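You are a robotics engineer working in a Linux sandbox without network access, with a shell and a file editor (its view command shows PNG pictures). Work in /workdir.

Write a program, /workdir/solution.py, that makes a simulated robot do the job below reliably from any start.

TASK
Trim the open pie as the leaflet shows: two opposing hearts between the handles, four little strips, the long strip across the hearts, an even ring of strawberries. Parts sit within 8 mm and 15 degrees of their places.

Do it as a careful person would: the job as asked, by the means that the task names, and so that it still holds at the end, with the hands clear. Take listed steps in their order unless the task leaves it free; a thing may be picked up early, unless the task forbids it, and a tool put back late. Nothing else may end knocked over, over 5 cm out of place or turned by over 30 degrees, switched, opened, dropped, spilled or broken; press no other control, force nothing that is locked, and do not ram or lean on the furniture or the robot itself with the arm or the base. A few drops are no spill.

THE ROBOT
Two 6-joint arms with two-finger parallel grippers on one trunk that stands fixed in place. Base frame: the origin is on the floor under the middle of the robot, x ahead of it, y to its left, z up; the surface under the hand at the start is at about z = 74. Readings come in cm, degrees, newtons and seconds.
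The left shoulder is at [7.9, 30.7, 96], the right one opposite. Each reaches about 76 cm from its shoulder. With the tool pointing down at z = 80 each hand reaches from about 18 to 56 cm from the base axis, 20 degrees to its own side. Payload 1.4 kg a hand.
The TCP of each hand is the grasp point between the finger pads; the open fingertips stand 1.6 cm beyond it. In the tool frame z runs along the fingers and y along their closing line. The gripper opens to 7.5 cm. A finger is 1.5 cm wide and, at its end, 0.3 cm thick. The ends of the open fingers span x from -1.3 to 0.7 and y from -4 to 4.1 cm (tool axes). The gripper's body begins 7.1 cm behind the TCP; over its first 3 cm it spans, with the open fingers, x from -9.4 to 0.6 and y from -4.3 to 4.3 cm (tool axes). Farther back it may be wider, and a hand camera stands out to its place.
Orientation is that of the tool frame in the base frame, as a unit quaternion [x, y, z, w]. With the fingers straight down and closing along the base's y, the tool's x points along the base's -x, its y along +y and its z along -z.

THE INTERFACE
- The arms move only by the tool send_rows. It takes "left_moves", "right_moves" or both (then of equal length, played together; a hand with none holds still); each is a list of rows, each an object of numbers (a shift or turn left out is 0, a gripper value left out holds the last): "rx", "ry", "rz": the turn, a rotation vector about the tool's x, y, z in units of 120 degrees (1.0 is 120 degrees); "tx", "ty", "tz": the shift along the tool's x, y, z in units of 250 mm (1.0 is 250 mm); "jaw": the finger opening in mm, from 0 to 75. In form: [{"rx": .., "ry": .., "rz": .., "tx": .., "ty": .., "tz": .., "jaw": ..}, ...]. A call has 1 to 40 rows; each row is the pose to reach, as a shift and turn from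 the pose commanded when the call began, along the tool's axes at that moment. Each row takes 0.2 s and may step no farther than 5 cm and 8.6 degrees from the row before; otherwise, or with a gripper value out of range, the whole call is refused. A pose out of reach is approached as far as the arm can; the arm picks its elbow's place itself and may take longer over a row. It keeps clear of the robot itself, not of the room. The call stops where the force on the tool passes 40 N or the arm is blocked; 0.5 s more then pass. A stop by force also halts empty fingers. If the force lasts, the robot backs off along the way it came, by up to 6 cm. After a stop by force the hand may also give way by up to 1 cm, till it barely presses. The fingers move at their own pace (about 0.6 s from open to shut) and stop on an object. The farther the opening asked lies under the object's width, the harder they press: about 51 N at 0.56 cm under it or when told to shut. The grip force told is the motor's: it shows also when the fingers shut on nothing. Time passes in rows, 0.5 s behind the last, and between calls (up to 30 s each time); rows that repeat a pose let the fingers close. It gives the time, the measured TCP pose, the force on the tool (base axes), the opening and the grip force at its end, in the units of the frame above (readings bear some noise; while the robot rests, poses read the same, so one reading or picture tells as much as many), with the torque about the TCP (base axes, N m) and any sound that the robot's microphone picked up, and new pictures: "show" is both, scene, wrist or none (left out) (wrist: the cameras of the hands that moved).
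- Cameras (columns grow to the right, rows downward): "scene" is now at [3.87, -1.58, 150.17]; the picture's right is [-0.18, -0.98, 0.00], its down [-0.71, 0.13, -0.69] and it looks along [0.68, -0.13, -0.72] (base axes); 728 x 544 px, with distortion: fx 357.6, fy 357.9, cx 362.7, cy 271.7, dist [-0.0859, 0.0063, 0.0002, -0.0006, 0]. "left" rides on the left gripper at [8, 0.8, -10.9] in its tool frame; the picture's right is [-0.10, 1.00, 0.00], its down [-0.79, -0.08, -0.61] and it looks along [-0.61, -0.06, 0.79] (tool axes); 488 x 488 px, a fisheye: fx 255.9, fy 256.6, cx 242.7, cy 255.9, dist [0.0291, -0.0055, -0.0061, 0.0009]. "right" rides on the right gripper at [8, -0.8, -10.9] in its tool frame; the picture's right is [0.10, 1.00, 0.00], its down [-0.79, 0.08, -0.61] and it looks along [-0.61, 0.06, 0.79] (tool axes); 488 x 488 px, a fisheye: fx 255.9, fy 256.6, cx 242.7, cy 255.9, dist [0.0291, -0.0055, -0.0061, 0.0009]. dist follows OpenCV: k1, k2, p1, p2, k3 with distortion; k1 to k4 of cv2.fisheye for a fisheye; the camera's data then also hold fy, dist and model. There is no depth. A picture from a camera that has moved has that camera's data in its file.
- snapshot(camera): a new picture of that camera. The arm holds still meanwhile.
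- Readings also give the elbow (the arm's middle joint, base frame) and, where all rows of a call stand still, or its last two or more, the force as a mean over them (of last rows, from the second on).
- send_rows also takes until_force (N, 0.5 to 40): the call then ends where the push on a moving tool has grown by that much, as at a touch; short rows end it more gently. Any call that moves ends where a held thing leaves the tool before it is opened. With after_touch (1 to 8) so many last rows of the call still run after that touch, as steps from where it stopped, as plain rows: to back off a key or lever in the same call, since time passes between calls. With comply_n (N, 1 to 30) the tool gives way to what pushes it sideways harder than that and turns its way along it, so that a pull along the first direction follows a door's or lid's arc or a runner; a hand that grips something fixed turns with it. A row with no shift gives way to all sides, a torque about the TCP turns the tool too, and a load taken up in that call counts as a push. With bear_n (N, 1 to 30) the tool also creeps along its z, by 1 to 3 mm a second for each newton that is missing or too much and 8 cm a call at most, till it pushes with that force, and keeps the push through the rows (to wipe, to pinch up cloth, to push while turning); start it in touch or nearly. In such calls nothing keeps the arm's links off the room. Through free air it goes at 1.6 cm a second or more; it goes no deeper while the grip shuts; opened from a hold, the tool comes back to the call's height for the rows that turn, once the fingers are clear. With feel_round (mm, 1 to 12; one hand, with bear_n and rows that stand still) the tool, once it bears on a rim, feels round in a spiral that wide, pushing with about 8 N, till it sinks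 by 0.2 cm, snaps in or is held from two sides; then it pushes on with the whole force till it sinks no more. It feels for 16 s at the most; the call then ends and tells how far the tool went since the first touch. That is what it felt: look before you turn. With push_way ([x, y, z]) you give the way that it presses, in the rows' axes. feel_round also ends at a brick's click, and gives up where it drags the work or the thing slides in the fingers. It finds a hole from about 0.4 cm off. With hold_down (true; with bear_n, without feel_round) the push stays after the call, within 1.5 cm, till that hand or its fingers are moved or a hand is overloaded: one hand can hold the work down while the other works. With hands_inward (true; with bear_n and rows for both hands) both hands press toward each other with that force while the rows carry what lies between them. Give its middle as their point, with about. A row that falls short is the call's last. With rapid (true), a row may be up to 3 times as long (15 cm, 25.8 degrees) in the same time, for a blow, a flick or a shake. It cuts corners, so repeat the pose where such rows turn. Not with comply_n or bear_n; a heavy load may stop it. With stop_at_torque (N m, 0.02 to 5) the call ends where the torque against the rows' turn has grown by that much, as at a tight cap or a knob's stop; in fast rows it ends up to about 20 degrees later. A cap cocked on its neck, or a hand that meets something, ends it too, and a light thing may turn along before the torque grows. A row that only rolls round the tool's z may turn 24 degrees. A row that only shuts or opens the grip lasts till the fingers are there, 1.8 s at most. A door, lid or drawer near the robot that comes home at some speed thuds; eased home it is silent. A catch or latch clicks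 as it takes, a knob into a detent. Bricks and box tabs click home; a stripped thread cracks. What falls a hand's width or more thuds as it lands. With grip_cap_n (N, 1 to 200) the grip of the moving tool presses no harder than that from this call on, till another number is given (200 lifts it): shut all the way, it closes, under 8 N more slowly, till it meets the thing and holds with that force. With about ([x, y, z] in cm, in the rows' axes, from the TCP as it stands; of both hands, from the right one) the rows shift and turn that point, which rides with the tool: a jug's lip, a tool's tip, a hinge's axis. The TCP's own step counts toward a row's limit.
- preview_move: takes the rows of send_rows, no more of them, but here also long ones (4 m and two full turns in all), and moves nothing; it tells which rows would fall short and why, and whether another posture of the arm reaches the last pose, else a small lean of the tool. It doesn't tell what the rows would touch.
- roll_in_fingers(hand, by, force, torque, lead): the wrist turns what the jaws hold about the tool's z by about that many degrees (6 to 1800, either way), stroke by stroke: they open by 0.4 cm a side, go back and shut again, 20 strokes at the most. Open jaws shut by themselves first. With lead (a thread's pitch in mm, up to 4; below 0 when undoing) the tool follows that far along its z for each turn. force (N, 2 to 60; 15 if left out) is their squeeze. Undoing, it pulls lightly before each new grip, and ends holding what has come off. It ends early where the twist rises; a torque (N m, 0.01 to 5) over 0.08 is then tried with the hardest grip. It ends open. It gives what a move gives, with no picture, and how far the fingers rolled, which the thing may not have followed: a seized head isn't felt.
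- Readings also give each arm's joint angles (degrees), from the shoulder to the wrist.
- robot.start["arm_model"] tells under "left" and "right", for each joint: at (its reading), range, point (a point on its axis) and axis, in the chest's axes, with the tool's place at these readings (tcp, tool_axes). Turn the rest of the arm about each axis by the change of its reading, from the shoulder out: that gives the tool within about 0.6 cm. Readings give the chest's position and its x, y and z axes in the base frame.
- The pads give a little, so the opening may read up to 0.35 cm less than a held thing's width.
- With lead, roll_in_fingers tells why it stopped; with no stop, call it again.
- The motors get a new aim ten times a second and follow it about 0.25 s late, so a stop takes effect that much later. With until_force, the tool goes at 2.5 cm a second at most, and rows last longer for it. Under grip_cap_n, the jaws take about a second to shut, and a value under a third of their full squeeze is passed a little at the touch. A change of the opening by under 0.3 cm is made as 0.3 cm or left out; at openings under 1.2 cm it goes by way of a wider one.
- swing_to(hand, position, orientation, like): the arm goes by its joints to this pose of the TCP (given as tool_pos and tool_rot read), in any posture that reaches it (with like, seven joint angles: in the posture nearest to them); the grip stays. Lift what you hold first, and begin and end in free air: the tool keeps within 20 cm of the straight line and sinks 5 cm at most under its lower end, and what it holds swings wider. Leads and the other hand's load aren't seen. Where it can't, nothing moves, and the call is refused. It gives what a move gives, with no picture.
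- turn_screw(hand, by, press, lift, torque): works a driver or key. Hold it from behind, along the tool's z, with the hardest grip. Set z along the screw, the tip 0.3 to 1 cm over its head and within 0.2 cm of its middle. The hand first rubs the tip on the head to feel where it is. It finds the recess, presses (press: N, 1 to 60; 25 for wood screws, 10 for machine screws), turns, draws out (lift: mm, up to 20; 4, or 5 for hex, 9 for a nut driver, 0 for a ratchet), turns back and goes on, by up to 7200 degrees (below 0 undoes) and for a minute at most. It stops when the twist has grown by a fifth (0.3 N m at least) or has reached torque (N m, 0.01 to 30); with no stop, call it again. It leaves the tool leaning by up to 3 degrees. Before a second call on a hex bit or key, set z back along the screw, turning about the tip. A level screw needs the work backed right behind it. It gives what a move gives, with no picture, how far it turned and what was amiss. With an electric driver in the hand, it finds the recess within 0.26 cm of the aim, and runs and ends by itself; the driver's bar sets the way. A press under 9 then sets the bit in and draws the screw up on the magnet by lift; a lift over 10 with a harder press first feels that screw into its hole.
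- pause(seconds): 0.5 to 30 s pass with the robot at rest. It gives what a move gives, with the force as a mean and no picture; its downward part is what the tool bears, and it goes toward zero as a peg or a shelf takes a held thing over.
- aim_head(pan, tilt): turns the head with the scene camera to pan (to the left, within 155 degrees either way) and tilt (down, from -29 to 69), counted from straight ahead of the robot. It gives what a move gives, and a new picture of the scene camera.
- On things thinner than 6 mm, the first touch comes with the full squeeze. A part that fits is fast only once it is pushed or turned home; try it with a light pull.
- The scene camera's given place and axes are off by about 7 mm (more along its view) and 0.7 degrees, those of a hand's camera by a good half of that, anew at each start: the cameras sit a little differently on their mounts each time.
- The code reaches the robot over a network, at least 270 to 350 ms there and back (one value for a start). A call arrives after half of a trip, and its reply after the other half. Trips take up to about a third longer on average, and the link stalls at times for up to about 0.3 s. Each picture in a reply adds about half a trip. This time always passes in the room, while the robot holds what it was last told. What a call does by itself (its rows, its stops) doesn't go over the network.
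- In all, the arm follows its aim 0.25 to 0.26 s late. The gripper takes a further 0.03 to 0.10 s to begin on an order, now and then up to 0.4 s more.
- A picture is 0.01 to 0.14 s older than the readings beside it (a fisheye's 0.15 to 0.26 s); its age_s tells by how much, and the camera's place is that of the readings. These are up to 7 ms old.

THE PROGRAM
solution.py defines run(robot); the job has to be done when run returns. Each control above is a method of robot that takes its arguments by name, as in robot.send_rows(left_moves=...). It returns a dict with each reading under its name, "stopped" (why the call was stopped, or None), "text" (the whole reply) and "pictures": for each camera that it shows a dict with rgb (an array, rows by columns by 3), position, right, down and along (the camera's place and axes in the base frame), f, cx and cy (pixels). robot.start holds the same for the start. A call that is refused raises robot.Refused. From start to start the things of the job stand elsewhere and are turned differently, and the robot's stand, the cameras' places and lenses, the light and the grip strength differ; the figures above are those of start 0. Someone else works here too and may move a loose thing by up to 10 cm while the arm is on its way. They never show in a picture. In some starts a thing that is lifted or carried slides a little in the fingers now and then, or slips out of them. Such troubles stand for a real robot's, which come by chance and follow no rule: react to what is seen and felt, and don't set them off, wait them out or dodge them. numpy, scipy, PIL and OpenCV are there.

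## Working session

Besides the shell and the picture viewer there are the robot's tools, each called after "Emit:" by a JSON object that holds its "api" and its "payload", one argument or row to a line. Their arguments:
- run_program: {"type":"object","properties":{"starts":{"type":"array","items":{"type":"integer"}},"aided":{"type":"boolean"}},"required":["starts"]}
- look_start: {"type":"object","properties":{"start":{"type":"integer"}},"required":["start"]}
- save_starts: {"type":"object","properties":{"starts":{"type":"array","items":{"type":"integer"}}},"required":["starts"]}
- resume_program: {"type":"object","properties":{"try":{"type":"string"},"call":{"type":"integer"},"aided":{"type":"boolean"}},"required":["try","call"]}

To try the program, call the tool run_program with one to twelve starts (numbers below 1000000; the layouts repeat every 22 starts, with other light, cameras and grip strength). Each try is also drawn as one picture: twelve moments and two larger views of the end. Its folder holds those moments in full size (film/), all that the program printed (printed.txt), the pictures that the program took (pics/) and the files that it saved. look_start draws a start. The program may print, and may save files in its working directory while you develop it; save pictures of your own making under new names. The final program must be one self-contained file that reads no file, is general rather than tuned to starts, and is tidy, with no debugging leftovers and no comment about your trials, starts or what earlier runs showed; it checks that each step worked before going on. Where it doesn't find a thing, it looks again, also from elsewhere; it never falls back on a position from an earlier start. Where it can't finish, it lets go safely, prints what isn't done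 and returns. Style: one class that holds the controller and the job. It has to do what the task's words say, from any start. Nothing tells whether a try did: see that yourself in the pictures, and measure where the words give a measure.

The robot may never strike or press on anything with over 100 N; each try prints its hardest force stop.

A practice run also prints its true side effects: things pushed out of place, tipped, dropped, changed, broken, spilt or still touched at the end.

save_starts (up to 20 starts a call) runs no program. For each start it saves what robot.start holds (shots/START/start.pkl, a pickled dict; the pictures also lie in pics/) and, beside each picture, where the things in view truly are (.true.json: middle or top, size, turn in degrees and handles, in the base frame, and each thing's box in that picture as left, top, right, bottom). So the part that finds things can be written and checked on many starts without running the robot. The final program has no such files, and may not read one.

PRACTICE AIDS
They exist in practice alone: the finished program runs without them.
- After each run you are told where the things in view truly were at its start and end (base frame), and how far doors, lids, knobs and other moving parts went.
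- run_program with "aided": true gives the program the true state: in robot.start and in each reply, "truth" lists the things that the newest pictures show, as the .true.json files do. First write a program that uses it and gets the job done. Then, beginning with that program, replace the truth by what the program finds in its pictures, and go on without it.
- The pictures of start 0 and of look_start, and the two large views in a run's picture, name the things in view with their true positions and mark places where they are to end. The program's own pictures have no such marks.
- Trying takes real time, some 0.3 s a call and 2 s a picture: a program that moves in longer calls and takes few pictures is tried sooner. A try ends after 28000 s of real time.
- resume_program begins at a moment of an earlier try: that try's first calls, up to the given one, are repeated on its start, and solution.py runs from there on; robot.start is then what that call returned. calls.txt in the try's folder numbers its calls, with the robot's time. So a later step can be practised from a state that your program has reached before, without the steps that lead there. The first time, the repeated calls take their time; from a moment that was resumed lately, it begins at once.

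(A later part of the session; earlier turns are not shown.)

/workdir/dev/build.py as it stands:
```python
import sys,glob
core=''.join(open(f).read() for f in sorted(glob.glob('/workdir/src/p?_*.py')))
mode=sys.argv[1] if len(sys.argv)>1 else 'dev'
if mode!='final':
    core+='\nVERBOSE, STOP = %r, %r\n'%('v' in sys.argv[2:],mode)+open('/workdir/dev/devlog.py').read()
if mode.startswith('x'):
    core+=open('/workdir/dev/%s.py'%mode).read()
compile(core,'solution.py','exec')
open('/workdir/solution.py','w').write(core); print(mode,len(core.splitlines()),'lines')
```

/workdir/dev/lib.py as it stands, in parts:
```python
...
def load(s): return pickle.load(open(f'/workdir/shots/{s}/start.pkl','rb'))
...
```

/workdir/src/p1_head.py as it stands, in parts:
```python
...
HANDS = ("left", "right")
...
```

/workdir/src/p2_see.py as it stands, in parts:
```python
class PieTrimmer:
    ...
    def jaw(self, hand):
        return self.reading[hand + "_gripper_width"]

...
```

```bash
cd /workdir && cat > dev/g5.py <<'EOF'
import numpy as np,glob,sys
np.set_printoptions(precision=2,suppress=True,linewidth=200)
A=[]
for f in sorted(glob.glob('runs/%s_*/grip.npy'%sys.argv[1])):
    a=np.load(f); A.append(np.c_[a,np.full(len(a),int(f.split('start')[1].split('/')[0]))])
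A=np.vstack(A)
# i w0 w aim v caps up | dt j F s | dt j F s | dt j F s
for w in (1.1,1.4,3.6,4.23):
    print('width',w)
    for v in np.unique(A[:,4]):
        B=A[(A[:,1]==w)&(A[:,4]==v)]
        if not len(B): continue
        touched=np.maximum(B[:,13],B[:,17])>0.45
        C=B[touched]
        if not len(C): print(' v',v,len(B),'untouched'); continue
        dev=np.minimum(C[:,12],C[:,16])-C[:,3]
        print(' v%d n %d touched %d dt %.2f  stop1 %d stop2 %d  deep %d  F med %.1f max %.1f  dev med %.2f min %.2f'%(v,len(B),len(C),np.median(B[:,11]),B[:,14].sum(),B[:,18].sum(),(dev<-0.08).sum(),np.median(C[:,17]),C[:,[13,17]].max(),np.median(dev),dev.min()))
if len(sys.argv)>2:
  for w in map(float,sys.argv[2:]):
    for s in np.unique(A[:,-1]):
        for i in np.unique(A[(A[:,1]==w)&(A[:,-1]==s),0]):
            B=A[(A[:,0]==i)&(A[:,-1]==s)]
            print(w,int(s),'up'*int(B[0,6]>0),' '.join('%s%d:%+d/%d%s'%('v'*int(k>0 and r[2]<B[k-1,2]),r[4],round((r[16]-r[3])*100),round((r[13]+r[17])*5),'!'*int(r[14])+'?'*int(r[18])) for k,r in enumerate(B)))
EOF
python dev/g5.py 032 1.1 1.4 3.6 4.23
```

```text
width 1.1
 v1 n 2 touched 2 dt 4.00  stop1 0 stop2 0  deep 0  F med 1.4 max 2.3  dev med 0.03 min 0.01
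 v 2.0 6 untouched
 v3 n 1 touched 1 dt 1.70  stop1 0 stop2 0  deep 0  F med 0.7 max 0.8  dev med 0.05 min 0.05
 v4 n 3 touched 3 dt 2.10  stop1 0 stop2 0  deep 0  F med 1.4 max 2.1  dev med 0.03 min -0.02
 v5 n 2 touched 1 dt 3.60  stop1 0 stop2 0  deep 0  F med 2.3 max 2.3  dev med 0.03 min 0.03
 v 6.0 2 untouched
 v7 n 4 touched 2 dt 1.90  stop1 0 stop2 0  deep 0  F med 1.4 max 1.5  dev med 0.04 min 0.03
 v8 n 3 touched 1 dt 1.60  stop1 0 stop2 0  deep 0  F med 1.3 max 1.3  dev med 0.05 min 0.05
width 1.4
 v0 n 3 touched 3 dt 1.10  stop1 0 stop2 0  deep 1  F med 2.0 max 6.6  dev med 0.03 min -0.09
 v1 n 27 touched 15 dt 1.80  stop1 0 stop2 0  deep 0  F med 1.7 max 3.0  dev med 0.02 min 0.00
 v2 n 29 touched 19 dt 1.50  stop1 0 stop2 0  deep 0  F med 1.2 max 2.6  dev med 0.04 min -0.02
 v3 n 28 touched 18 dt 1.80  stop1 1 stop2 0  deep 6  F med 1.6 max 6.9  dev med -0.01 min -0.15
 v4 n 28 touched 9 dt 2.30  stop1 0 stop2 0  deep 0  F med 1.5 max 2.8  dev med -0.01 min -0.02
 v5 n 13 touched 10 dt 1.20  stop1 0 stop2 0  deep 4  F med 3.5 max 5.4  dev med -0.07 min -0.12
 v6 n 13 touched 8 dt 1.20  stop1 0 stop2 0  deep 3  F med 5.2 max 13.1  dev med -0.07 min -0.17
 v7 n 13 touched 4 dt 1.20  stop1 0 stop2 0  deep 1  F med 3.8 max 5.6  dev med -0.06 min -0.14
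 v8 n 30 touched 12 dt 1.40  stop1 0 stop2 0  deep 0  F med 1.2 max 1.9  dev med 0.02 min -0.01
width 3.6
 v0 n 30 touched 24 dt 1.20  stop1 0 stop2 0  deep 7  F med 0.9 max 3.0  dev med -0.02 min -0.21
 v1 n 58 touched 39 dt 1.80  stop1 0 stop2 0  deep 0  F med 0.9 max 2.1  dev med 0.01 min -0.05
 v2 n 59 touched 43 dt 1.50  stop1 0 stop2 0  deep 0  F med 0.7 max 2.4  dev med 0.01 min -0.04
 v3 n 58 touched 35 dt 1.80  stop1 0 stop2 0  deep 2  F med 0.9 max 2.9  dev med 0.00 min -0.17
 v4 n 59 touched 31 dt 2.30  stop1 0 stop2 0  deep 0  F med 0.8 max 2.5  dev med 0.00 min -0.05
 v5 n 22 touched 16 dt 1.20  stop1 0 stop2 0  deep 9  F med 1.3 max 2.4  dev med -0.08 min -0.19
 v6 n 22 touched 14 dt 1.20  stop1 0 stop2 0  deep 6  F med 1.4 max 14.3  dev med -0.07 min -0.66
 v7 n 23 touched 8 dt 1.30  stop1 0 stop2 0  deep 5  F med 2.2 max 3.8  dev med -0.10 min -0.15
 v8 n 58 touched 41 dt 1.40  stop1 0 stop2 0  deep 0  F med 0.9 max 2.3  dev med 0.01 min -0.05
width 4.23
 v0 n 36 touched 34 dt 1.30  stop1 28 stop2 1  deep 20  F med 1.2 max 2.8  dev med -0.09 min -0.20
 v1 n 60 touched 47 dt 1.90  stop1 1 stop2 2  deep 1  F med 0.9 max 11.2  dev med 0.02 min -0.17
 v2 n 60 touched 59 dt 1.30  stop1 17 stop2 0  deep 0  F med 0.8 max 2.2  dev med 0.02 min -0.03
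 v3 n 60 touched 60 dt 1.40  stop1 49 stop2 1  deep 31  F med 1.3 max 6.7  dev med -0.08 min -0.19
 v4 n 60 touched 49 dt 2.10  stop1 21 stop2 0  deep 18  F med 1.1 max 2.5  dev med -0.02 min -0.17
 v5 n 24 touched 23 dt 1.25  stop1 7 stop2 8  deep 9  F med 1.0 max 12.6  dev med -0.01 min -0.72
 v6 n 24 touched 21 dt 1.35  stop1 8 stop2 1  deep 13  F med 1.2 max 17.2  dev med -0.13 min -0.26
 v7 n 24 touched 20 dt 1.40  stop1 7 stop2 0  deep 17  F med 1.6 max 2.9  dev med -0.11 min -0.18
 v8 n 60 touched 51 dt 1.50  stop1 0 stop2 2  deep 1  F med 0.8 max 14.8  dev med 0.01 min -0.68
1.1 2 up 7:+5/14 8:+5/1 4:-2/15 1:+1/20 5:+3/20 3:+5/8 2:+5/2 6:+3/0
1.1 3 up 2:+9/0 6:+9/0
1.1 5 up 7:+4/2 2:+4/0
1.1 7 up 4:+3/17 8:+5/12 5:+5/2 2:+5/0
1.1 8  4:+4/12 7:+3/8 1:+5/8 8:+5/2 2:+5/1
1.1 11  7:+12/2 2:+8/0
1.4 2 up 4:+14/2 8:+5/0 v2:-1/1 v3:-5/1 v1:+1/0 v1:-2/2
1.4 2  6:+2/2 8:+0/0 v7:+16/2 v4:+0/0 v5:-4/0 v2:+10/1
1.4 3 up 4:+1/15 8:+2/13 1:+15/0 3:-2/18 2:-1/6 1:+2/18 3:+2/0 2:+2/2 v4:-1/2 v8:-5/0 v3:+1/0 v2:+6/0
1.4 3  8:-1/17 3:+2/15 7:+14/0 2:+7/18 6:-7/32 1:+6/20 4:+15/0 5:-7/34 2:+4/14 8:+15/0 3:-2/14 7:+18/0 4:-1/12 6:-6/20 5:-10/36 1:+2/16 8:+15/0 4:-1/18 6:+9/1 7:-7/28 1:+15/0 2:-1/17 3:+1/14 5:-12/42 4:-1/12 3:+1/2 5:+2/1 v2:-1/2 v7:+5/0 v6:+0/1 v8:-4/2
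1.4 5 up 8:+4/8 2:+7/8 3:+1/18 1:+1/18 4:+18/0 4:+1/18 3:+1/15! 8:+14/1 2:+4/1 v1:+0/0 v4:-4/0 v8:+2/0 v1:-3/1
1.4 7 up 4:-2/16 2:+2/15 1:+7/20 8:+0/15 3:+2/13 8:+2/12 3:+0/1 1:+0/4 4:+0/0 2:+0/3 3:+0/4 8:+2/1 4:+2/4 1:+4/1 2:+4/4 3:+4/0 8:+4/2 v4:+2/0 v1:-1/2 v2:+3/0 v2:+11/6 8:+2/0 1:+2/1
1.4 7  3:-13/51 5:-9/34 2:+2/8 1:+9/0 7:-11/1 v8:+4/1 v6:-12/0 v4:+3/0 v3:-2/2
1.4 8  4:+4/0 8:+4/0 v3:+0/0 v1:-4/0 v2:+2/1 v8:-1/2
1.4 8 up 3:-15/54 5:+7/15 8:+1/16 1:+2/13 7:+4/12 2:+4/10 4:+14/0 6:-15/51 4:+15/0 2:-2/15 8:+1/12 1:+2/10 5:-12/36 7:-14/46 3:-2/14 6:-7/28 7:+4/0 2:+4/1 v5:-19/1 v3:-4/1 v6:+2/0 v8:-1/0
1.4 11  1:+4/13 4:+4/12 2:+4/8 8:+16/0 3:+1/16 1:+1/14 3:+4/11 2:+4/10 4:+16/2 8:+1/16 3:+1/8 2:+4/11 4:+16/0 1:+1/18 8:+1/9 1:+8/0 3:+1/0 v8:-5/0 v2:+1/0 v4:-5/0 v4:+1/0
1.4 11 up 6:-11/56 5:-7/31 4:+16/0 2:+1/14 1:+1/10 8:+16/0 7:+16/0 v3:-9/64 2:+7/17 5:-5/53 8:+7/13 1:+3/27 7:-5/56 3:-9/65 4:+22/0 6:-5/56 6:-17/127 2:+7/18 3:-9/61 4:+22/1 1:+3/20 7:+14/1 8:+7/13 5:-5/46 7:+14/0 5:+7/14 4:+3/26 8:+7/18 3:-9/64 6:-5/54 1:+7/12 2:+3/26 0:+3/18 0:-9/66 0:+3/20
3.6 2  8:-2/3 3:+0/10 1:+0/10 2:+2/8 4:+12/0 1:+2/1 v4:+1/7 8:+1/2 2:+1/0 v3:+0/12 2:+2/14 3:+0/1 4:+0/1 v8:-1/13 1:+1/10 1:+4/10 3:+4/2 8:+4/3 4:+4/1 2:+4/0 v1:+0/0 v4:-4/0 v8:+2/1 v3:-1/1 v2:+5/1 v4:-1/0 v1:-5/0 v8:+1/2 v3:-2/0 v2:+4/0
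3.6 2 up 4:+12/0 7:+12/1 v2:+1/20 6:+11/2 1:+4/5 8:+4/7 5:+6/0 3:+4/2 v3:+2/15 5:+0/0 2:+0/0 v8:+1/16 6:+11/7 1:+4/18 7:+6/1 4:-4/15 4:-1/12 1:+1/16 5:-13/21 8:-1/14 7:+18/0 3:+1/12 6:+11/6 2:+4/6 6:+6/7 3:+8/0 2:+1/18 4:+4/20 1:+6/3 7:+6/1 8:+6/3 5:-13/7 0:-1/8 0:-1/6 0:+1/4
3.6 3  2:+2/6 3:-1/1 4:-1/0 v8:-4/0 v1:+2/0 v1:-2/12 2:+0/5 3:+1/12 8:+4/13 4:+11/0 2:+3/8 8:+4/12 1:-4/12 4:+0/8 3:+3/8 1:+4/10 4:+9/0 8:+0/0 v2:-4/3 3:-2/2 4:-2/4 3:-1/6 8:-1/4 1:+1/6 2:+1/0 4:+2/2 v2:+0/8 8:+0/10 3:+2/7 1:+2/1 0:+2/4 0:+2/0 0:+2/3
3.6 3 up 4:+2/13 8:+14/0 6:+2/12 2:+4/8 5:+4/0 7:+4/0 v1:+0/0 v3:-3/1 v7:+3/1 v4:-2/1 v2:+4/2 v5:+8/0 v1:+4/1 v8:+1/1 v3:-4/0 v6:+2/2 v4:-2/0 v2:+4/0 v7:+10/0
3.6 5  4:-1/2 2:-1/0 v8:-5/0 v3:+1/0 v1:-4/11 4:+0/6 3:+0/5 8:+0/5 2:+0/6 1:+0/7 8:+0/5 4:+0/7 2:+0/7 3:+0/4 1:+0/6 4:+3/7 8:+3/10 1:+3/0 2:+3/2 v3:-1/8 3:-1/7 8:+2/9 2:+2/2 4:+2/7 1:+2/10 2:+2/4 1:+13/2 8:+13/2 4:+2/1 3:-1/0 v0:-2/6 0:-5/2 0:-2/7
3.6 5 up 8:-5/10 1:-1/4 6:-18/16 4:+2/0 7:+2/0 v2:+1/16 5:-9/6 3:+1/5 2:+1/8 1:+1/4 4:+1/1 3:+1/1 v5:-10/12 6:+1/18 7:+11/0 8:+1/12 6:-3/0 7:+7/0 v5:-14/15 4:+7/0 2:+3/0 v1:+2/6 8:+2/8 3:+2/1 4:+2/1 v8:-2/8 7:+8/0 2:-2/6 3:-2/4 5:-19/13 1:+2/4 6:+5/6 0:+8/4 0:-2/7 0:-2/8
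3.6 7  8:-3/16 4:+4/18 1:+6/16 3:+0/16 2:+4/17 1:+15/2 2:-3/15 4:+2/20 3:+4/0 8:+2/2 1:+2/1 3:+2/1 v4:-1/8 2:-1/6 8:-1/5 1:-1/4 4:-1/2 3:-1/2 v2:-2/11 8:+1/10 1:+1/4 4:+3/8 3:+5/7 2:+5/8 8:-4/12 1:-2/6 8:+1/6 2:+1/8 4:+3/11 3:+5/5 0:+5/8 0:+9/10 0:+1/15
3.6 7 up 2:+0/4 8:+4/20 7:+13/4 6:+13/0 4:+13/0 v3:+1/12 5:+1/8 1:+17/4 8:-1/17 1:-1/9 5:-8/18 6:-1/1 7:+19/0 v4:+3/1 v3:+2/14 2:+2/10 7:+13/1 6:-2/72 2:-2/0 5:+7/0 v8:+4/4 4:+4/6 3:+4/0 1:+4/4 6:+4/0 1:+4/1 v2:+1/6 7:+12/0 4:+12/0 v5:-8/15 8:+5/8 3:-15/23 0:-15/28 0:-15/25 0:-15/24
3.6 8 up 3:+0/0 2:+0/1 v4:-1/5 1:-1/1 8:-1/3 v8:+5/2 v3:+1/10 2:+3/4 4:+1/0 1:+1/1 v4:-2/4 v8:+4/3 3:-3/9 1:-3/2 2:-2/5 8:-1/6 3:+1/7 1:+1/8 4:+2/6 2:+2/4 1:+3/8 3:+4/1 2:+4/4 v4:-4/4 8:-4/2 4:-4/2 8:-3/2 1:-3/1 v2:+3/0 v3:+0/5 0:+2/5 0:+2/9 0:+4/1
3.6 8  4:+0/6 2:+0/8 8:+0/0 6:+0/1 v1:-1/8 7:-11/6 5:-9/10 3:+1/3 5:-17/12 3:+4/4 6:+4/0 8:+5/3 v4:+9/2 v1:-2/12 2:+0/20 7:-8/16 7:-15/32 5:+5/11 8:-2/14 1:+0/8 6:-14/22 4:-2/12 2:+0/6 3:+1/12 2:+1/10 3:-5/0 5:+5/0 v1:+2/3 v7:+12/0 v4:-1/11 6:-8/12 8:+3/12 0:-16/22 0:-17/24 0:-6/12
3.6 11 up 4:+15/1 2:+3/11 3:-17/24 8:+15/0 1:-1/15 8:-1/10 3:-1/11 2:+3/8 4:-5/6 1:-5/4 2:-1/10 4:-1/12 8:-1/4 1:-1/0 3:-1/4 4:-1/8 1:-1/4 8:-1/2 3:-1/1 v2:-3/6 1:-3/7 4:+1/5 2:+1/6 8:+1/8 3:+1/4 8:+1/4 2:+1/4 1:+1/6 4:+1/9 3:+1/4 0:+1/4 0:+1/1 0:+1/1
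3.6 11  1:+15/0 2:+7/12 3:-1/18 7:-9/12 8:+15/0 4:+15/1 v6:-7/20 5:+9/20 1:+1/15 7:-11/24 6:+5/38 5:+9/18 4:+1/18 2:+1/12 8:+5/14 3:-3/17 8:+1/22 4:+17/8 3:+1/18 6:-11/29 5:-7/21 2:+5/20 1:-3/16 7:-7/20 7:-11/24 2:+5/19 5:+17/20 6:-7/22 1:+13/10 8:+5/20 4:+17/0 3:+1/20 0:-14/28 0:-3/14 0:+1/19
4.23 2 up 4:+2/5 3:-10/13! 2:+2/8 8:+2/12 1:+4/6 4:-13/17! 8:-1/9 3:-13/17! 1:-1/10 2:+2/8 8:+2/4? 1:+9/4 4:-13/15! 3:-1/10! 2:+2/12 4:-8/12! 2:+4/9! 1:+4/19 8:+7/9 3:-3/8! 4:-8/16! 3:-8/17! 2:+4/11! 8:+11/80 1:+4/12 1:+4/7 2:-3/12! 8:-1/14 4:-8/16! 3:-8/12! 0:-8/19! 0:-8/14! 0:-8/18!
4.23 2  8:-3/12 7:-10/15! 5:+2/10? 6:+4/1! 3:-15/18! 2:-3/6 1:-3/10 4:-1/3 2:+2/1 8:+14/0 v3:-16/18! 5:-2/9? 4:+3/6! 1:+15/0 7:+15/1 v6:+2/4! 6:+4/2 1:+14/0 v2:+3/9! 8:+15/6 5:-28/19? 7:-14/15! 4:-2/12 3:-11/15! 1:+1/10 6:+3/9! 8:+15/4 4:-14/17! 2:-2/8 7:-9/14 5:-28/26! 3:-14/15! 0:-2/9! 0:-16/20! 0:-14/18!
4.23 3 up 1:+11/44 8:+3/6 3:-9/16! 2:+2/8 4:-14/20! 4:-3/12 3:-3/40! 1:-1/6 2:-1/4 8:+0/4 8:+11/0 3:+2/8 2:+3/4 1:+3/9 4:+15/2 1:+15/1 v8:+14/0 v2:+3/8 3:-13/19! 4:-2/11 8:-1/6 4:-13/20! 1:-2/12 3:-15/18! 2:+6/7! 4:-2/14 2:-1/10 8:+15/3 3:-10/13! 1:+3/12 0:-10/17! 0:-13/20! 0:-1/12!
4.23 3  5:+3/12 4:-13/17! 7:-6/14! 3:-9/20! 6:+3/9 1:+3/8 8:+7/4 2:-1/12 8:+0/10 3:-3/6! 1:-1/6 5:+5/63? 7:-16/17 4:-14/14! 2:-1/7 6:-16/18 7:-14/15 4:-14/12! 6:+5/39 5:-1/5? 1:-1/10 8:+8/2 3:+3/14! 2:+3/8 7:-17/21 2:+3/8 3:-17/20 1:+3/9 6:+3/4 4:+16/0 5:-13/14 8:-1/5 0:+3/4! 0:-13/14! 0:-1/8!
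4.23 5 up 4:+0/10 1:+0/10 2:+4/13! 3:-13/12! 8:+0/10 2:+0/12 8:+4/9 3:-17/18! 4:+17/8 1:-3/14 3:+0/12! 2:+0/11 8:+4/11 1:-17/17! 4:+14/10 2:+4/10! 1:+14/2 4:-17/18! 3:-10/16! 8:+0/10 3:+0/8 4:+4/1! 1:+4/3 v2:+0/5 8:+0/5 3:+3/6 8:+3/2 1:+3/3 4:+13/6 2:+3/4 0:+3/8! 0:+3/0 0:+3/0
4.23 5  4:+14/6 2:+4/10! 6:+4/62? 5:+4/8 7:-13/15! 3:+0/12! 8:+0/8 1:+4/13 8:+17/10 7:-10/15! 4:+0/11 2:+0/8 6:+0/16! 1:+0/6 5:+4/2 3:-17/18! 1:+4/5 5:+0/2! 2:+4/8 3:-17/19! 7:-13/15 4:-3/8 8:+0/5 6:-3/46 5:+0/11? 8:+0/8 6:-17/12 2:+4/6 4:+14/0 3:+0/3 1:+14/0 7:-6/11 0:-6/6 0:-6/12 0:+0/8!
4.23 7 up 2:+3/12 1:+3/8 8:+11/2 3:+3/9 4:+14/4 8:-68/51 1:+3/8 2:+5/8! 4:-13/14! 3:-2/8! 2:+0/7 3:+0/4! 1:+3/3 4:+16/2 v8:+13/4 4:+13/4 1:+13/6 3:-16/22! 8:+9/18? 2:+0/7 3:+2/7! 4:+2/8 2:+4/6! 1:+13/6 8:+13/5 4:+13/3 3:-13/14! 1:-2/16 8:+0/10 2:+2/11! 0:-9/18! 0:+2/9 0:-11/19!
4.23 7  1:+3/18 6:+5/6! 7:-11/17 3:+0/10! 4:+3/9 2:+3/8 8:+5/4 5:+5/18! 2:+5/6 6:+5/18! 4:+16/4 3:-2/12! 7:+18/1 1:-2/6 5:-26/58? 8:-4/9 4:-2/9 7:-8/14! 2:+3/6 8:+5/6 1:+16/2 5:+3/68! 3:-15/18! 6:+0/8 5:-2/16! 7:+18/0 6:-15/14 1:+16/1 4:-4/12 2:-2/8 3:+0/8! 8:+0/8 0:-6/17! 0:-15/18 0:-15/15!
4.23 8  2:+1/12 4:+11/0 1:+1/2 v8:-2/8 3:-1/10! 2:+1/7 1:+1/6 4:+2/6 3:-6/2? 8:+14/2 8:+16/0 v1:+14/2 v3:+1/5! 4:+6/2! 2:+1/4 1:+2/4 4:+13/6 3:-6/16! 2:+5/9 8:-3/11 3:-2/7! 8:+0/4 4:+1/8 1:+2/10 2:+3/4 2:+3/6 3:-17/15! 8:+14/6 4:+14/0 1:+17/0 v0:-18/21! 0:-16/26! 0:-11/15!
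4.23 8 up 7:-11/21! 5:+2/10 4:-13/22! 6:-1/24! 3:+0/9! 8:+2/9 2:+4/9! 1:+11/4? 6:+0/46 1:+2/12 4:+13/0 3:+0/4 8:+2/8 2:+2/6 5:+4/4 7:-4/14 3:-1/6 6:+11/1 2:+2/7 1:+2/6 5:+4/10 7:+0/6 8:+1/4 4:+15/0 7:+9/0 v5:-1/12? 1:-1/6 8:+1/8 3:+2/6! 6:-15/12 4:-3/8 2:-2/4 0:-1/5! 0:+1/4! 0:+2/8?
4.23 11  8:+2/18 3:-13/20! 2:+2/20 1:+2/9 4:-13/24! 2:+2/12 3:-1/13! 8:+2/12 1:+2/8 4:-13/24! 1:+2/12 4:+2/12 2:+2/12! 3:-13/24! 8:-1/11 2:+2/13! 1:+14/0? 4:-1/12 3:+2/10! 8:+2/10 3:-9/20! 2:+2/12 4:+14/6 1:+6/9 8:-1/12 2:-1/10 8:+2/12 4:-9/23! 1:+2/10 3:-9/16! 0:+2/15 0:-13/21! 0:-1/12!
4.23 11 up 5:+10/11 6:+2/14 3:-9/27! 1:+14/4 7:-5/18 2:+6/12! 8:-1/18 4:+2/14 2:+2/8! 1:+14/8 4:-9/21! 3:+2/15 8:+10/9 5:-13/29! 7:-5/20 6:-1/96 2:-1/12 3:+2/14 1:+10/57 4:+14/4 7:-9/24 6:-9/18! 8:+2/10 5:+2/8 5:-1/15! 4:+2/12 3:-13/23! 6:-9/24 1:+2/10 7:-9/22 2:+2/10! 8:+10/2 0:+2/8! 0:-1/10! 0:+2/11!
```

```bash
cd /workdir && for s in 3 5 11; do grep -E "PART|AFTER|Trouble" runs/032_start$s/log.txt; echo; done; cat dev/air2.py | head -30
```

```text
 23  98.4 PART 0 heart0 [55.75 26.38 75.22]
157 297.0 AFTER 0 heart0 [55.84 26.68 75.2 ] False
161 306.9 PART 1 little_strip2 [49.88 35.2  75.22]
295 505.4 AFTER 1 little_strip2 [49.71 35.3  75.22] False
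299 519.0 PART 2 little_strip3 [48.34 25.65 75.18]
349 593.8 AFTER 2 little_strip3 [48.32 25.63 75.18] False
352 603.1 PART 3 heart1 [60.85 32.52 75.22]
494 799.9 AFTER 3 heart1 [60.86 32.52 75.22] False
500 813.4 PART 4 little_strip4 [54.7  38.28 75.22]
578 930.9 AFTER 4 little_strip4 [54.72 38.29 75.21] False
581 941.8 PART 5 little_strip5 [50.51 29.85 75.18]
707 1133.5 AFTER 5 little_strip5 [50.49 29.84 75.17] False
711 1144.2 PART 6 long_strip6 [47.22 19.06 75.2 ]
721 1158.7 AFTER 6 long_strip6 [47.23 19.05 75.2 ] False
Trouble: stop

 26 109.1 PART 0 heart0 [48.43  8.41 75.2 ]
160 307.4 AFTER 0 heart0 [48.59  8.45 75.2 ] False
164 318.5 PART 1 little_strip2 [39.22 12.66 75.19]
298 526.1 AFTER 1 little_strip2 [39.25 12.71 75.19] False
301 537.8 PART 2 little_strip3 [35.48  8.62 75.19]
355 622.0 AFTER 2 little_strip3 [35.49  8.62 75.18] False
359 631.9 PART 3 heart1 [43.    1.62 75.2 ]
501 841.2 AFTER 3 heart1 [42.75  1.47 75.2 ] False
505 853.8 PART 4 little_strip4 [35.72  3.87 75.22]
647 1079.5 AFTER 4 little_strip4 [35.73  3.92 75.22] False
Trouble the hand fell short of its aim
664 1128.6 PART 6 long_strip6 [38.62 -7.44 75.26]
674 1145.6 AFTER 6 long_strip6 [38.62 -7.44 75.26] False
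Trouble: stop

 21  92.1 PART 0 heart0 [55.79 28.41 75.21]
155 277.5 AFTER 0 heart0 [55.82 28.22 75.2 ] False
159 287.6 PART 1 little_strip2 [46.67 33.88 75.2 ]
293 493.1 AFTER 1 little_strip2 [45.57 34.61 75.2 ] False
296 503.9 PART 2 little_strip3 [48.96 39.58 75.19]
382 642.7 AFTER 2 little_strip3 [48.68 39.36 75.2 ] False
385 652.2 PART 3 heart1 [56.63 35.91 75.2 ]
527 853.0 AFTER 3 heart1 [56.66 35.91 75.2 ] False
531 863.0 PART 4 little_strip4 [49.  28.3 75.2]
673 1062.2 AFTER 4 little_strip4 [49.03 28.29 75.19] False
677 1074.3 PART 5 little_strip5 [49.36 23.66 75.22]
819 1272.3 AFTER 5 little_strip5 [49.42 23.82 75.22] False
822 1280.6 PART 6 long_strip6 [53.39 17.5  75.22]
832 1295.8 AFTER 6 long_strip6 [53.39 17.48 75.21] False
Trouble: stop

import numpy as np,glob,sys
A=np.vstack([np.load(f) for f in glob.glob('runs/%s_*/air.npy'%sys.argv[1])])
np.set_printoptions(precision=2,suppress=True,linewidth=200)
for m in np.unique(A[:,0]):
    B=A[A[:,0]==m]
    pre=B[:,2:4].ravel(); w=B[:,7:9].ravel(); w2=B[:,12:14].ravel(); dt=B[:,6]-B[:,1]
    P=lambda x:np.percentile(x,[0,2,10,30,50,70,90,98,100])
    print(int(m),'pre %.2f..%.2f'%(pre.min(),pre.max()),'dt',np.percentile(dt,[0,50,90,100]),'w',P(w),'w2',P(w2),'moved',(abs(w-w2)>.05).sum(),len(w))
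```

```bash
cd /workdir && cat > dev/xair3.py <<'EOF'


class Dev(Dev):
    def J(self, *jaws):
        t = self.reading['t']
        self.reading = self.robot.send_rows(**{h + '_moves': [{'jaw': 10.0 * j} for j in jaws] for h in HANDS}, show='none')
        return '%d,%d' % tuple(round(100 * self.jaw(h)) for h in HANDS) + '(%.1f)' % (self.reading['t'] - t)

    def run(self):
        D = (0.08, 0.12, 0.14, 0.16, 0.18, 0.2, 0.22, 0.24, 0.28)
        for sign in (-1, 1):
            for s in (2.0, 2.03, 2.06, 4.5):
                out = []
                for d in D:
                    self.J(s + 0.6)
                    a = self.J(s)
                    out.append('%d:%s' % (d * 100 + .5, self.J(s + sign * d)))
                print('sign', sign, 's', s, a, *out)
        for ask in (1.21, 1.2, 1.18, 1.14):
            out = []
            for s in (1.3, 1.33, 1.36, 1.39, 1.42, 1.45):
                self.J(s + 0.6)
                a = self.J(s)
                out.append('%d:%s' % (s * 100 + .5, self.J(ask)))
            print('ask', ask, *out)
        for s in (1.0, 1.04, 1.07):
            out = []
            for ask in (1.08, 1.1, 1.13, 1.16, 1.19, 1.21):
                self.J(s + 0.6)
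                a = self.J(s)
                out.append('%d:%s>%s' % (ask * 100 + .5, a, self.J(ask)))
            print('s', s, *out)


def run(robot):
    import contextlib
    with open('log.txt', 'w') as f, contextlib.redirect_stdout(f):
        Dev(robot).run()
EOF
python dev/build.py xair3
```

```text
xair3 1782 lines
```

Emit:
{"api": "run_program", "payload": {
  "starts": [2,3],
  "aided": false
}}

```text
start 2: the program ran to its end; ended at 428 s after 342 calls; force stops 0; side effects: none; picture: runs/033_start2/film.png
truly, at the start (base frame, cm): thick pastry heart middle [54.9, 43.0, 75.2], turned -112.0 degrees; thick pastry heart middle [51.2, 35.6, 75.2], turned -98.0 degrees; little pastry strip middle [46.0, 48.5, 75.2], turned -20.0 degrees; little pastry strip middle [44.7, 44.0, 75.2], turned -12.0 degrees; little pastry strip middle [43.4, 39.4, 75.2], turned -20.0 degrees; little pastry strip middle [42.0, 34.9, 75.2], turned -12.0 degrees; long pastry strip middle [44.1, 29.1, 75.2], turned -14.0 degrees; hulled strawberry middle [70.2, -23.6, 75.7], turned 51.0 degrees; hulled strawberry middle [58.3, -16.9, 76.5], turned -105.0 degrees; hulled strawberry middle [44.3, -8.1, 75.7], turned 87.0 degrees; hulled strawberry middle [39.7, -28.5, 75.7], turned 177.0 degrees; hulled strawberry middle [72.0, -18.4, 75.7], turned -178.0 degrees; hulled strawberry middle [57.5, -47.7, 75.7], turned 7.0 degrees; hulled strawberry middle [43.3, -38.9, 75.7], turned -131.0 degrees; hulled strawberry middle [33.4, -22.1, 75.7], turned 68.0 degrees; hulled strawberry middle [50.3, -17.1, 76.5], turned 162.0 degrees
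truly, at the end (base frame, cm): thick pastry heart middle [54.9, 43.0, 75.2], turned -112.0 degrees; thick pastry heart middle [51.2, 35.6, 75.2], turned -98.0 degrees; little pastry strip middle [46.0, 48.5, 75.2], turned -20.0 degrees; little pastry strip middle [44.7, 44.0, 75.2], turned -12.0 degrees; little pastry strip middle [43.4, 39.4, 75.2], turned -20.0 degrees; little pastry strip middle [42.0, 34.9, 75.2], turned -12.0 degrees; long pastry strip middle [44.1, 29.1, 75.2], turned -14.0 degrees; hulled strawberry middle [70.2, -23.6, 75.7], turned 51.0 degrees; hulled strawberry middle [58.3, -16.9, 76.5], turned -105.0 degrees; hulled strawberry middle [44.3, -8.1, 75.7], turned 87.0 degrees; hulled strawberry middle [39.7, -28.5, 75.7], turned 177.0 degrees; hulled strawberry middle [72.0, -18.4, 75.7], turned -178.0 degrees; hulled strawberry middle [57.5, -47.7, 75.7], turned 7.0 degrees; hulled strawberry middle [43.3, -38.9, 75.7], turned -131.0 degrees; hulled strawberry middle [33.4, -22.1, 75.7], turned 68.0 degrees; hulled strawberry middle [50.3, -17.1, 76.5], turned 162.0 degrees

start 3: the program ran to its end; ended at 431 s after 342 calls; force stops 0; side effects: none; picture: runs/033_start3/film.png
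truly, at the start (base frame, cm): thick pastry heart middle [57.8, 35.4, 75.2], turned -117.0 degrees; thick pastry heart middle [55.0, 27.5, 75.2], turned -101.0 degrees; little pastry strip middle [50.5, 40.6, 75.2], turned -23.0 degrees; little pastry strip middle [48.9, 36.2, 75.2], turned -15.0 degrees; little pastry strip middle [47.4, 31.7, 75.2], turned -23.0 degrees; little pastry strip middle [45.8, 27.3, 75.2], turned -15.0 degrees; long pastry strip middle [45.5, 20.7, 75.2], turned 133.0 degrees; hulled strawberry middle [52.1, -44.5, 76.5], turned -139.0 degrees; hulled strawberry middle [71.8, -39.6, 75.7], turned 129.0 degrees; hulled strawberry middle [64.5, -40.4, 76.5], turned -166.0 degrees; hulled strawberry middle [72.3, -29.7, 75.7], turned -141.0 degrees; hulled strawberry middle [28.1, -29.7, 75.7], turned -14.0 degrees; hulled strawberry middle [49.7, -51.3, 75.7], turned -38.0 degrees; hulled strawberry middle [38.8, -46.8, 75.7], turned -65.0 degrees; hulled strawberry middle [61.2, -33.6, 76.5], turned -80.0 degrees; hulled strawberry middle [35.5, -38.4, 75.7], turned -142.0 degrees
truly, at the end (base frame, cm): thick pastry heart middle [57.8, 35.4, 75.2], turned -117.0 degrees; thick pastry heart middle [55.0, 27.5, 75.2], turned -101.0 degrees; little pastry strip middle [50.5, 40.6, 75.2], turned -23.0 degrees; little pastry strip middle [48.9, 36.2, 75.2], turned -15.0 degrees; little pastry strip middle [47.4, 31.7, 75.2], turned -23.0 degrees; little pastry strip middle [45.8, 27.3, 75.2], turned -15.0 degrees; long pastry strip middle [45.5, 20.7, 75.2], turned 133.0 degrees; hulled strawberry middle [52.1, -44.5, 76.5], turned -139.0 degrees; hulled strawberry middle [71.8, -39.6, 75.7], turned 129.0 degrees; hulled strawberry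 middle [64.5, -40.4, 76.5], turned -166.0 degrees; hulled strawberry middle [72.3, -29.7, 75.7], turned -141.0 degrees; hulled strawberry middle [28.1, -29.7, 75.7], turned -14.0 degrees; hulled strawberry middle [49.7, -51.3, 75.7], turned -38.0 degrees; hulled strawberry middle [38.8, -46.8, 75.7], turned -65.0 degrees; hulled strawberry middle [61.2, -33.6, 76.5], turned -80.0 degrees; hulled strawberry middle [35.5, -38.4, 75.7], turned -142.0 degrees
```

```bash
cd /workdir && cat runs/033_start*/log.txt
```

```text
sign -1 s 2.0 204,204(1.3) 8:204,204(1.1) 12:204,204(1.1) 14:204,204(1.0) 16:173,173(1.6) 18:173,173(1.5) 20:173,173(1.6) 22:173,173(1.7) 24:173,173(1.6) 28:173,173(1.6)
sign -1 s 2.03 204,204(1.3) 8:204,204(1.1) 12:204,204(1.1) 14:204,204(1.0) 16:204,204(1.1) 18:173,173(1.6) 20:173,173(1.5) 22:173,173(1.6) 24:173,173(1.5) 28:173,173(1.6)
sign -1 s 2.06 204,204(1.3) 8:204,204(1.0) 12:204,204(1.1) 14:204,204(1.0) 16:204,204(1.1) 18:204,204(1.1) 20:204,204(1.1) 22:173,173(1.6) 24:173,173(1.1) 28:173,173(1.5)
sign -1 s 4.5 454,454(1.2) 8:454,454(1.0) 12:454,454(1.0) 14:425,425(1.6) 16:425,425(1.6) 18:425,425(1.0) 20:425,425(1.0) 22:425,425(1.6) 24:425,425(1.0) 28:425,425(1.6)
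sign 1 s 2.0 204,204(1.3) 8:204,204(1.0) 12:204,204(1.0) 14:204,204(1.0) 16:204,204(1.1) 18:204,204(1.1) 20:204,204(1.2) 22:235,235(1.6) 24:235,235(1.6) 28:235,235(1.0)
sign 1 s 2.03 204,204(1.0) 8:204,204(1.1) 12:204,204(1.1) 14:204,204(1.0) 16:204,204(1.1) 18:204,204(1.0) 20:235,235(1.1) 22:235,235(1.5) 24:235,235(1.1) 28:235,235(1.6)
sign 1 s 2.06 204,204(1.3) 8:204,204(1.1) 12:204,204(1.0) 14:204,204(1.1) 16:235,235(1.5) 18:235,235(1.0) 20:235,235(1.6) 22:235,235(1.7) 24:235,235(1.7) 28:235,235(1.1)
sign 1 s 4.5 454,454(1.3) 8:454,454(1.1) 12:454,454(1.0) 14:454,454(1.1) 16:454,454(1.1) 18:454,454(1.1) 20:454,454(1.1) 22:454,454(1.1) 24:485,485(1.5) 28:485,485(1.5)
ask 1.21 130:134,134(1.1) 133:134,134(1.0) 136:134,134(1.0) 139:134,134(1.0) 142:115,115(1.0) 145:115,115(1.1)
ask 1.2 130:134,134(1.1) 133:134,134(1.1) 136:134,134(1.1) 139:134,134(1.1) 142:115,115(1.5) 145:115,115(1.6)
ask 1.18 130:134,134(1.0) 133:134,134(1.0) 136:134,134(1.2) 139:134,134(1.0) 142:115,115(1.5) 145:115,115(1.6)
ask 1.14 130:113,118(1.5) 133:113,118(1.6) 136:113,118(1.5) 139:113,115(1.6) 142:113,115(1.8) 145:113,115(1.6)
s 1.0 108:101,106(1.4)>101,106(1.1) 110:101,106(1.3)>101,106(1.1) 113:101,106(1.2)>113,106(1.6) 116:101,106(1.3)>101,106(1.0) 119:101,106(1.2)>101,106(1.1) 121:101,106(1.2)>132,106(1.5)
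s 1.04 108:101,106(1.4)>101,106(1.0) 110:101,106(1.0)>101,106(1.0) 113:101,106(1.1)>113,106(1.6) 116:101,106(1.2)>101,106(1.1) 119:101,106(1.3)>101,106(1.1) 121:101,106(1.2)>132,106(1.1)
s 1.07 108:101,106(1.5)>101,106(1.1) 110:101,106(1.3)>101,106(1.0) 113:101,106(1.3)>113,106(1.5) 116:101,106(1.3)>101,106(1.0) 119:101,106(1.2)>101,106(1.1) 121:101,106(1.3)>132,106(1.6)
sign -1 s 2.0 198,198(1.2) 8:198,198(1.1) 12:198,198(1.1) 14:198,198(1.0) 16:198,198(1.0) 18:198,198(1.0) 20:198,198(1.0) 22:168,168(1.6) 24:168,168(1.6) 28:168,168(1.1)
sign -1 s 2.03 208,208(1.3) 8:208,208(1.1) 12:208,208(1.1) 14:178,178(1.6) 16:178,178(1.5) 18:178,178(1.5) 20:178,178(1.1) 22:178,178(1.6) 24:178,178(1.6) 28:178,178(1.6)
sign -1 s 2.06 208,208(1.3) 8:208,208(1.1) 12:208,208(1.1) 14:208,208(1.1) 16:178,178(1.1) 18:178,178(1.6) 20:178,178(1.6) 22:178,178(1.5) 24:178,178(1.2) 28:178,178(1.6)
sign -1 s 4.5 448,448(1.1) 8:448,448(1.0) 12:448,448(1.0) 14:448,448(1.0) 16:448,448(1.0) 18:448,448(1.1) 20:418,418(1.6) 22:418,418(1.5) 24:418,418(1.7) 28:418,418(1.6)
sign 1 s 2.0 198,198(1.3) 8:198,198(1.1) 12:198,198(1.0) 14:198,198(1.0) 16:227,227(1.5) 18:227,227(1.1) 20:227,227(1.6) 22:227,227(1.5) 24:227,227(1.1) 28:227,227(1.6)
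sign 1 s 2.03 208,208(1.2) 8:208,208(1.0) 12:208,208(1.1) 14:208,208(1.1) 16:208,208(1.2) 18:208,208(1.1) 20:208,208(1.1) 22:208,208(1.1) 24:238,238(1.6) 28:238,238(1.6)
sign 1 s 2.06 208,208(1.2) 8:208,208(1.1) 12:208,208(1.1) 14:208,208(1.0) 16:208,208(1.1) 18:208,208(1.0) 20:208,208(1.1) 22:238,238(1.6) 24:238,238(1.1) 28:238,238(1.6)
sign 1 s 4.5 448,448(1.2) 8:448,448(1.0) 12:448,448(1.0) 14:448,448(1.1) 16:448,448(1.2) 18:478,478(1.6) 20:478,478(1.5) 22:478,478(1.5) 24:478,478(1.5) 28:478,478(1.1)
ask 1.21 130:128,128(1.0) 133:128,128(1.1) 136:138,138(1.1) 139:138,138(1.0) 142:138,138(1.1) 145:118,118(1.1)
ask 1.2 130:128,128(1.1) 133:128,128(1.1) 136:138,138(1.1) 139:138,138(1.1) 142:138,138(1.1) 145:118,118(1.6)
ask 1.18 130:128,128(1.1) 133:128,128(1.0) 136:109,109(1.5) 139:109,109(1.6) 142:109,109(1.6) 145:118,118(1.5)
ask 1.14 130:114,117(1.5) 133:114,110(1.6) 136:114,110(1.5) 139:114,110(1.6) 142:114,110(1.5) 145:114,110(1.1)
s 1.0 108:102,101(1.2)>102,101(1.1) 110:102,101(1.3)>102,110(1.6) 113:102,101(1.2)>114,110(1.7) 116:102,101(1.3)>102,101(1.1) 119:102,101(1.3)>102,131(1.6) 121:102,101(1.3)>102,131(1.6)
s 1.04 108:102,101(1.3)>102,101(1.0) 110:102,101(1.2)>102,110(1.7) 113:102,101(1.2)>114,110(1.6) 116:102,101(1.3)>102,101(1.0) 119:102,101(1.3)>102,131(1.5) 121:102,101(1.2)>102,131(1.1)
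s 1.07 108:102,110(1.2)>102,110(1.1) 110:102,110(1.3)>102,110(1.0) 113:102,110(1.2)>114,110(1.7) 116:102,110(1.7)>102,110(1.1) 119:102,110(1.3)>102,110(1.1) 121:102,110(1.3)>102,110(1.1)
```

```bash
cd /workdir && cat > dev/xair4.py <<'EOF'


class Dev(Dev):
    def J(self, *jaws):
        t = self.reading['t']
        self.reading = self.robot.send_rows(**{h + '_moves': [{'jaw': 10.0 * j} for j in jaws] for h in HANDS}, show='none')
        return '%d,%d' % tuple(round(100 * self.jaw(h)) for h in HANDS)

    def M(self, jaws, own, other, key='tz'):
        t = self.reading['t']
        n = len(jaws)
        w = [(n - i) % 2 == 0 for i in range(n)]
        self.reading = self.robot.send_rows(left_moves=[{'jaw': 10.0 * j, key: -own * k} for j, k in zip(jaws, w)], right_moves=[{'tz': -other * k} for k in w], show='none')
        return '%d(%.1f)' % (round(100 * self.jaw('left')), self.reading['t'] - t)

    def run(self):
        out = []
        for s in np.arange(1.5, 0.85, -0.025):
            self.J(s + 0.6)
            out.append('%d:%s' % (s * 100 + .5, self.J(s)))
        print('stair', *out)
        out = []
        for s in np.arange(1.5, 0.85, -0.025):
            self.J(2.37)
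            out.append('%d:%s' % (s * 100 + .5, self.J(s)))
        print('stair2', *out)
        for own, other, key in ((0, 0, 'tz'), (0, 0.04, 'tz'), (0.005, 0, 'tz'), (0.01, 0, 'tz'), (0.02, 0, 'tz'), (0.005, 0, 'rz'), (0.015, 0, 'rz')):
            for first in (1, 2):
                out = []
                for rep in range(5):
                    self.J(2.0)
                    self.J(1.33)
                    m = self.jaw('left')
                    out.append(self.M([m - 0.32] * first + [max(m - 0.15, 1.16)] * (4 - first), own, other, key))
                print(own, other, key, first, m, *out)


def run(robot):
    import contextlib
    with open('log.txt', 'w') as f, contextlib.redirect_stdout(f):
        Dev(robot).run()
EOF
python dev/build.py xair4
```

```text
xair4 1785 lines
```

Emit:
{"api": "run_program", "payload": {
  "starts": [2,3,4],
  "aided": false
}}

```text
start 2: the program ran to its end; ended at 420 s after 314 calls; force stops 0; side effects: none; picture: runs/034_start2/film.png
truly, at the start (base frame, cm): thick pastry heart middle [54.9, 43.0, 75.2], turned -112.0 degrees; thick pastry heart middle [51.2, 35.6, 75.2], turned -98.0 degrees; little pastry strip middle [46.0, 48.5, 75.2], turned -20.0 degrees; little pastry strip middle [44.7, 44.0, 75.2], turned -12.0 degrees; little pastry strip middle [43.4, 39.4, 75.2], turned -20.0 degrees; little pastry strip middle [42.0, 34.9, 75.2], turned -12.0 degrees; long pastry strip middle [44.1, 29.1, 75.2], turned -14.0 degrees; hulled strawberry middle [70.2, -23.6, 75.7], turned 51.0 degrees; hulled strawberry middle [58.3, -16.9, 76.5], turned -105.0 degrees; hulled strawberry middle [44.3, -8.1, 75.7], turned 87.0 degrees; hulled strawberry middle [39.7, -28.5, 75.7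], turned 177.0 degrees; hulled strawberry middle [72.0, -18.4, 75.7], turned -178.0 degrees; hulled strawberry middle [57.5, -47.7, 75.7], turned 7.0 degrees; hulled strawberry middle [43.3, -38.9, 75.7], turned -131.0 degrees; hulled strawberry middle [33.4, -22.1, 75.7], turned 68.0 degrees; hulled strawberry middle [50.3, -17.1, 76.5], turned 162.0 degrees
truly, at the end (base frame, cm): thick pastry heart middle [54.9, 43.0, 75.2], turned -112.0 degrees; thick pastry heart middle [51.2, 35.6, 75.2], turned -98.0 degrees; little pastry strip middle [46.0, 48.5, 75.2], turned -20.0 degrees; little pastry strip middle [44.7, 44.0, 75.2], turned -12.0 degrees; little pastry strip middle [43.4, 39.4, 75.2], turned -20.0 degrees; little pastry strip middle [42.0, 34.9, 75.2], turned -12.0 degrees; long pastry strip middle [44.1, 29.1, 75.2], turned -14.0 degrees; hulled strawberry middle [70.2, -23.6, 75.7], turned 51.0 degrees; hulled strawberry middle [58.3, -16.9, 76.5], turned -105.0 degrees; hulled strawberry middle [44.3, -8.1, 75.7], turned 87.0 degrees; hulled strawberry middle [39.7, -28.5, 75.7], turned 177.0 degrees; hulled strawberry middle [72.0, -18.4, 75.7], turned -178.0 degrees; hulled strawberry middle [57.5, -47.7, 75.7], turned 7.0 degrees; hulled strawberry middle [43.3, -38.9, 75.7], turned -131.0 degrees; hulled strawberry middle [33.4, -22.1, 75.7], turned 68.0 degrees; hulled strawberry middle [50.3, -17.1, 76.5], turned 162.0 degrees

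start 3: the program ran to its end; ended at 422 s after 314 calls; force stops 0; side effects: none; picture: runs/034_start3/film.png
truly, at the start (base frame, cm): thick pastry heart middle [57.8, 35.4, 75.2], turned -117.0 degrees; thick pastry heart middle [55.0, 27.5, 75.2], turned -101.0 degrees; little pastry strip middle [50.5, 40.6, 75.2], turned -23.0 degrees; little pastry strip middle [48.9, 36.2, 75.2], turned -15.0 degrees; little pastry strip middle [47.4, 31.7, 75.2], turned -23.0 degrees; little pastry strip middle [45.8, 27.3, 75.2], turned -15.0 degrees; long pastry strip middle [45.5, 20.7, 75.2], turned 133.0 degrees; hulled strawberry middle [52.1, -44.5, 76.5], turned -139.0 degrees; hulled strawberry middle [71.8, -39.6, 75.7], turned 129.0 degrees; hulled strawberry middle [64.5, -40.4, 76.5], turned -166.0 degrees; hulled strawberry middle [72.3, -29.7, 75.7], turned -141.0 degrees; hulled strawberry middle [28.1, -29.7, 75.7], turned -14.0 degrees; hulled strawberry middle [49.7, -51.3, 75.7], turned -38.0 degrees; hulled strawberry middle [38.8, -46.8, 75.7], turned -65.0 degrees; hulled strawberry middle [61.2, -33.6, 76.5], turned -80.0 degrees; hulled strawberry middle [35.5, -38.4, 75.7], turned -142.0 degrees
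truly, at the end (base frame, cm): thick pastry heart middle [57.8, 35.4, 75.2], turned -117.0 degrees; thick pastry heart middle [55.0, 27.5, 75.2], turned -101.0 degrees; little pastry strip middle [50.5, 40.6, 75.2], turned -23.0 degrees; little pastry strip middle [48.9, 36.2, 75.2], turned -15.0 degrees; little pastry strip middle [47.4, 31.7, 75.2], turned -23.0 degrees; little pastry strip middle [45.8, 27.3, 75.2], turned -15.0 degrees; long pastry strip middle [45.5, 20.7, 75.2], turned 133.0 degrees; hulled strawberry middle [52.1, -44.5, 76.5], turned -139.0 degrees; hulled strawberry middle [71.8, -39.6, 75.7], turned 129.0 degrees; hulled strawberry middle [64.5, -40.4, 76.5], turned -166.0 degrees; hulled strawberry middle [72.3, -29.7, 75.7], turned -141.0 degrees; hulled strawberry middle [28.1, -29.7, 75.7], turned -14.0 degrees; hulled strawberry middle [49.7, -51.3, 75.7], turned -38.0 degrees; hulled strawberry middle [38.8, -46.8, 75.7], turned -65.0 degrees; hulled strawberry middle [61.2, -33.6, 76.5], turned -80.0 degrees; hulled strawberry middle [35.5, -38.4, 75.7], turned -142.0 degrees

start 4: the program ran to its end; ended at 423 s after 314 calls; force stops 0; side effects: none; picture: runs/034_start4/film.png
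truly, at the start (base frame, cm): thick pastry heart middle [63.2, 25.5, 75.2], turned -111.0 degrees; thick pastry heart middle [62.4, 15.6, 75.2], turned 71.0 degrees; little pastry strip middle [55.3, 29.9, 75.2], turned -17.0 degrees; little pastry strip middle [54.3, 25.3, 75.2], turned -9.0 degrees; little pastry strip middle [53.2, 20.7, 75.2], turned -17.0 degrees; little pastry strip middle [52.2, 16.1, 75.2], turned -9.0 degrees; long pastry strip middle [54.6, 10.5, 75.2], turned -11.0 degrees; hulled strawberry middle [51.2, -57.4, 76.5], turned 70.0 degrees; hulled strawberry middle [71.4, -38.2, 75.7], turned -154.0 degrees; hulled strawberry middle [43.8, -51.9, 75.2], turned -111.0 degrees; hulled strawberry middle [38.5, -65.3, 75.7], turned -141.0 degrees; hulled strawberry middle [58.8, -49.2, 76.5], turned -29.0 degrees; hulled strawberry middle [76.6, -40.5, 75.7], turned 167.0 degrees; hulled strawberry middle [43.9, -19.8, 75.7], turned 120.0 degrees; hulled strawberry middle [64.0, -64.2, 75.7], turned -142.0 degrees; hulled strawberry middle [36.9, -46.4, 75.7], turned 12.0 degrees
truly, at the end (base frame, cm): thick pastry heart middle [63.2, 25.5, 75.2], turned -111.0 degrees; thick pastry heart middle [62.4, 15.6, 75.2], turned 71.0 degrees; little pastry strip middle [55.3, 29.9, 75.2], turned -17.0 degrees; little pastry strip middle [54.3, 25.3, 75.2], turned -9.0 degrees; little pastry strip middle [53.2, 20.7, 75.2], turned -17.0 degrees; little pastry strip middle [52.2, 16.1, 75.2], turned -9.0 degrees; long pastry strip middle [54.6, 10.5, 75.2], turned -11.0 degrees; hulled strawberry middle [51.2, -57.4, 76.5], turned 70.0 degrees; hulled strawberry middle [71.4, -38.2, 75.7], turned -154.0 degrees; hulled strawberry middle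 [43.8, -51.9, 75.2], turned -111.0 degrees; hulled strawberry middle [38.5, -65.3, 75.7], turned -141.0 degrees; hulled strawberry middle [58.8, -49.2, 76.5], turned -29.0 degrees; hulled strawberry middle [76.6, -40.5, 75.7], turned 167.0 degrees; hulled strawberry middle [43.9, -19.8, 75.7], turned 120.0 degrees; hulled strawberry middle [64.0, -64.2, 75.7], turned -142.0 degrees; hulled strawberry middle [36.9, -46.4, 75.7], turned 12.0 degrees
```

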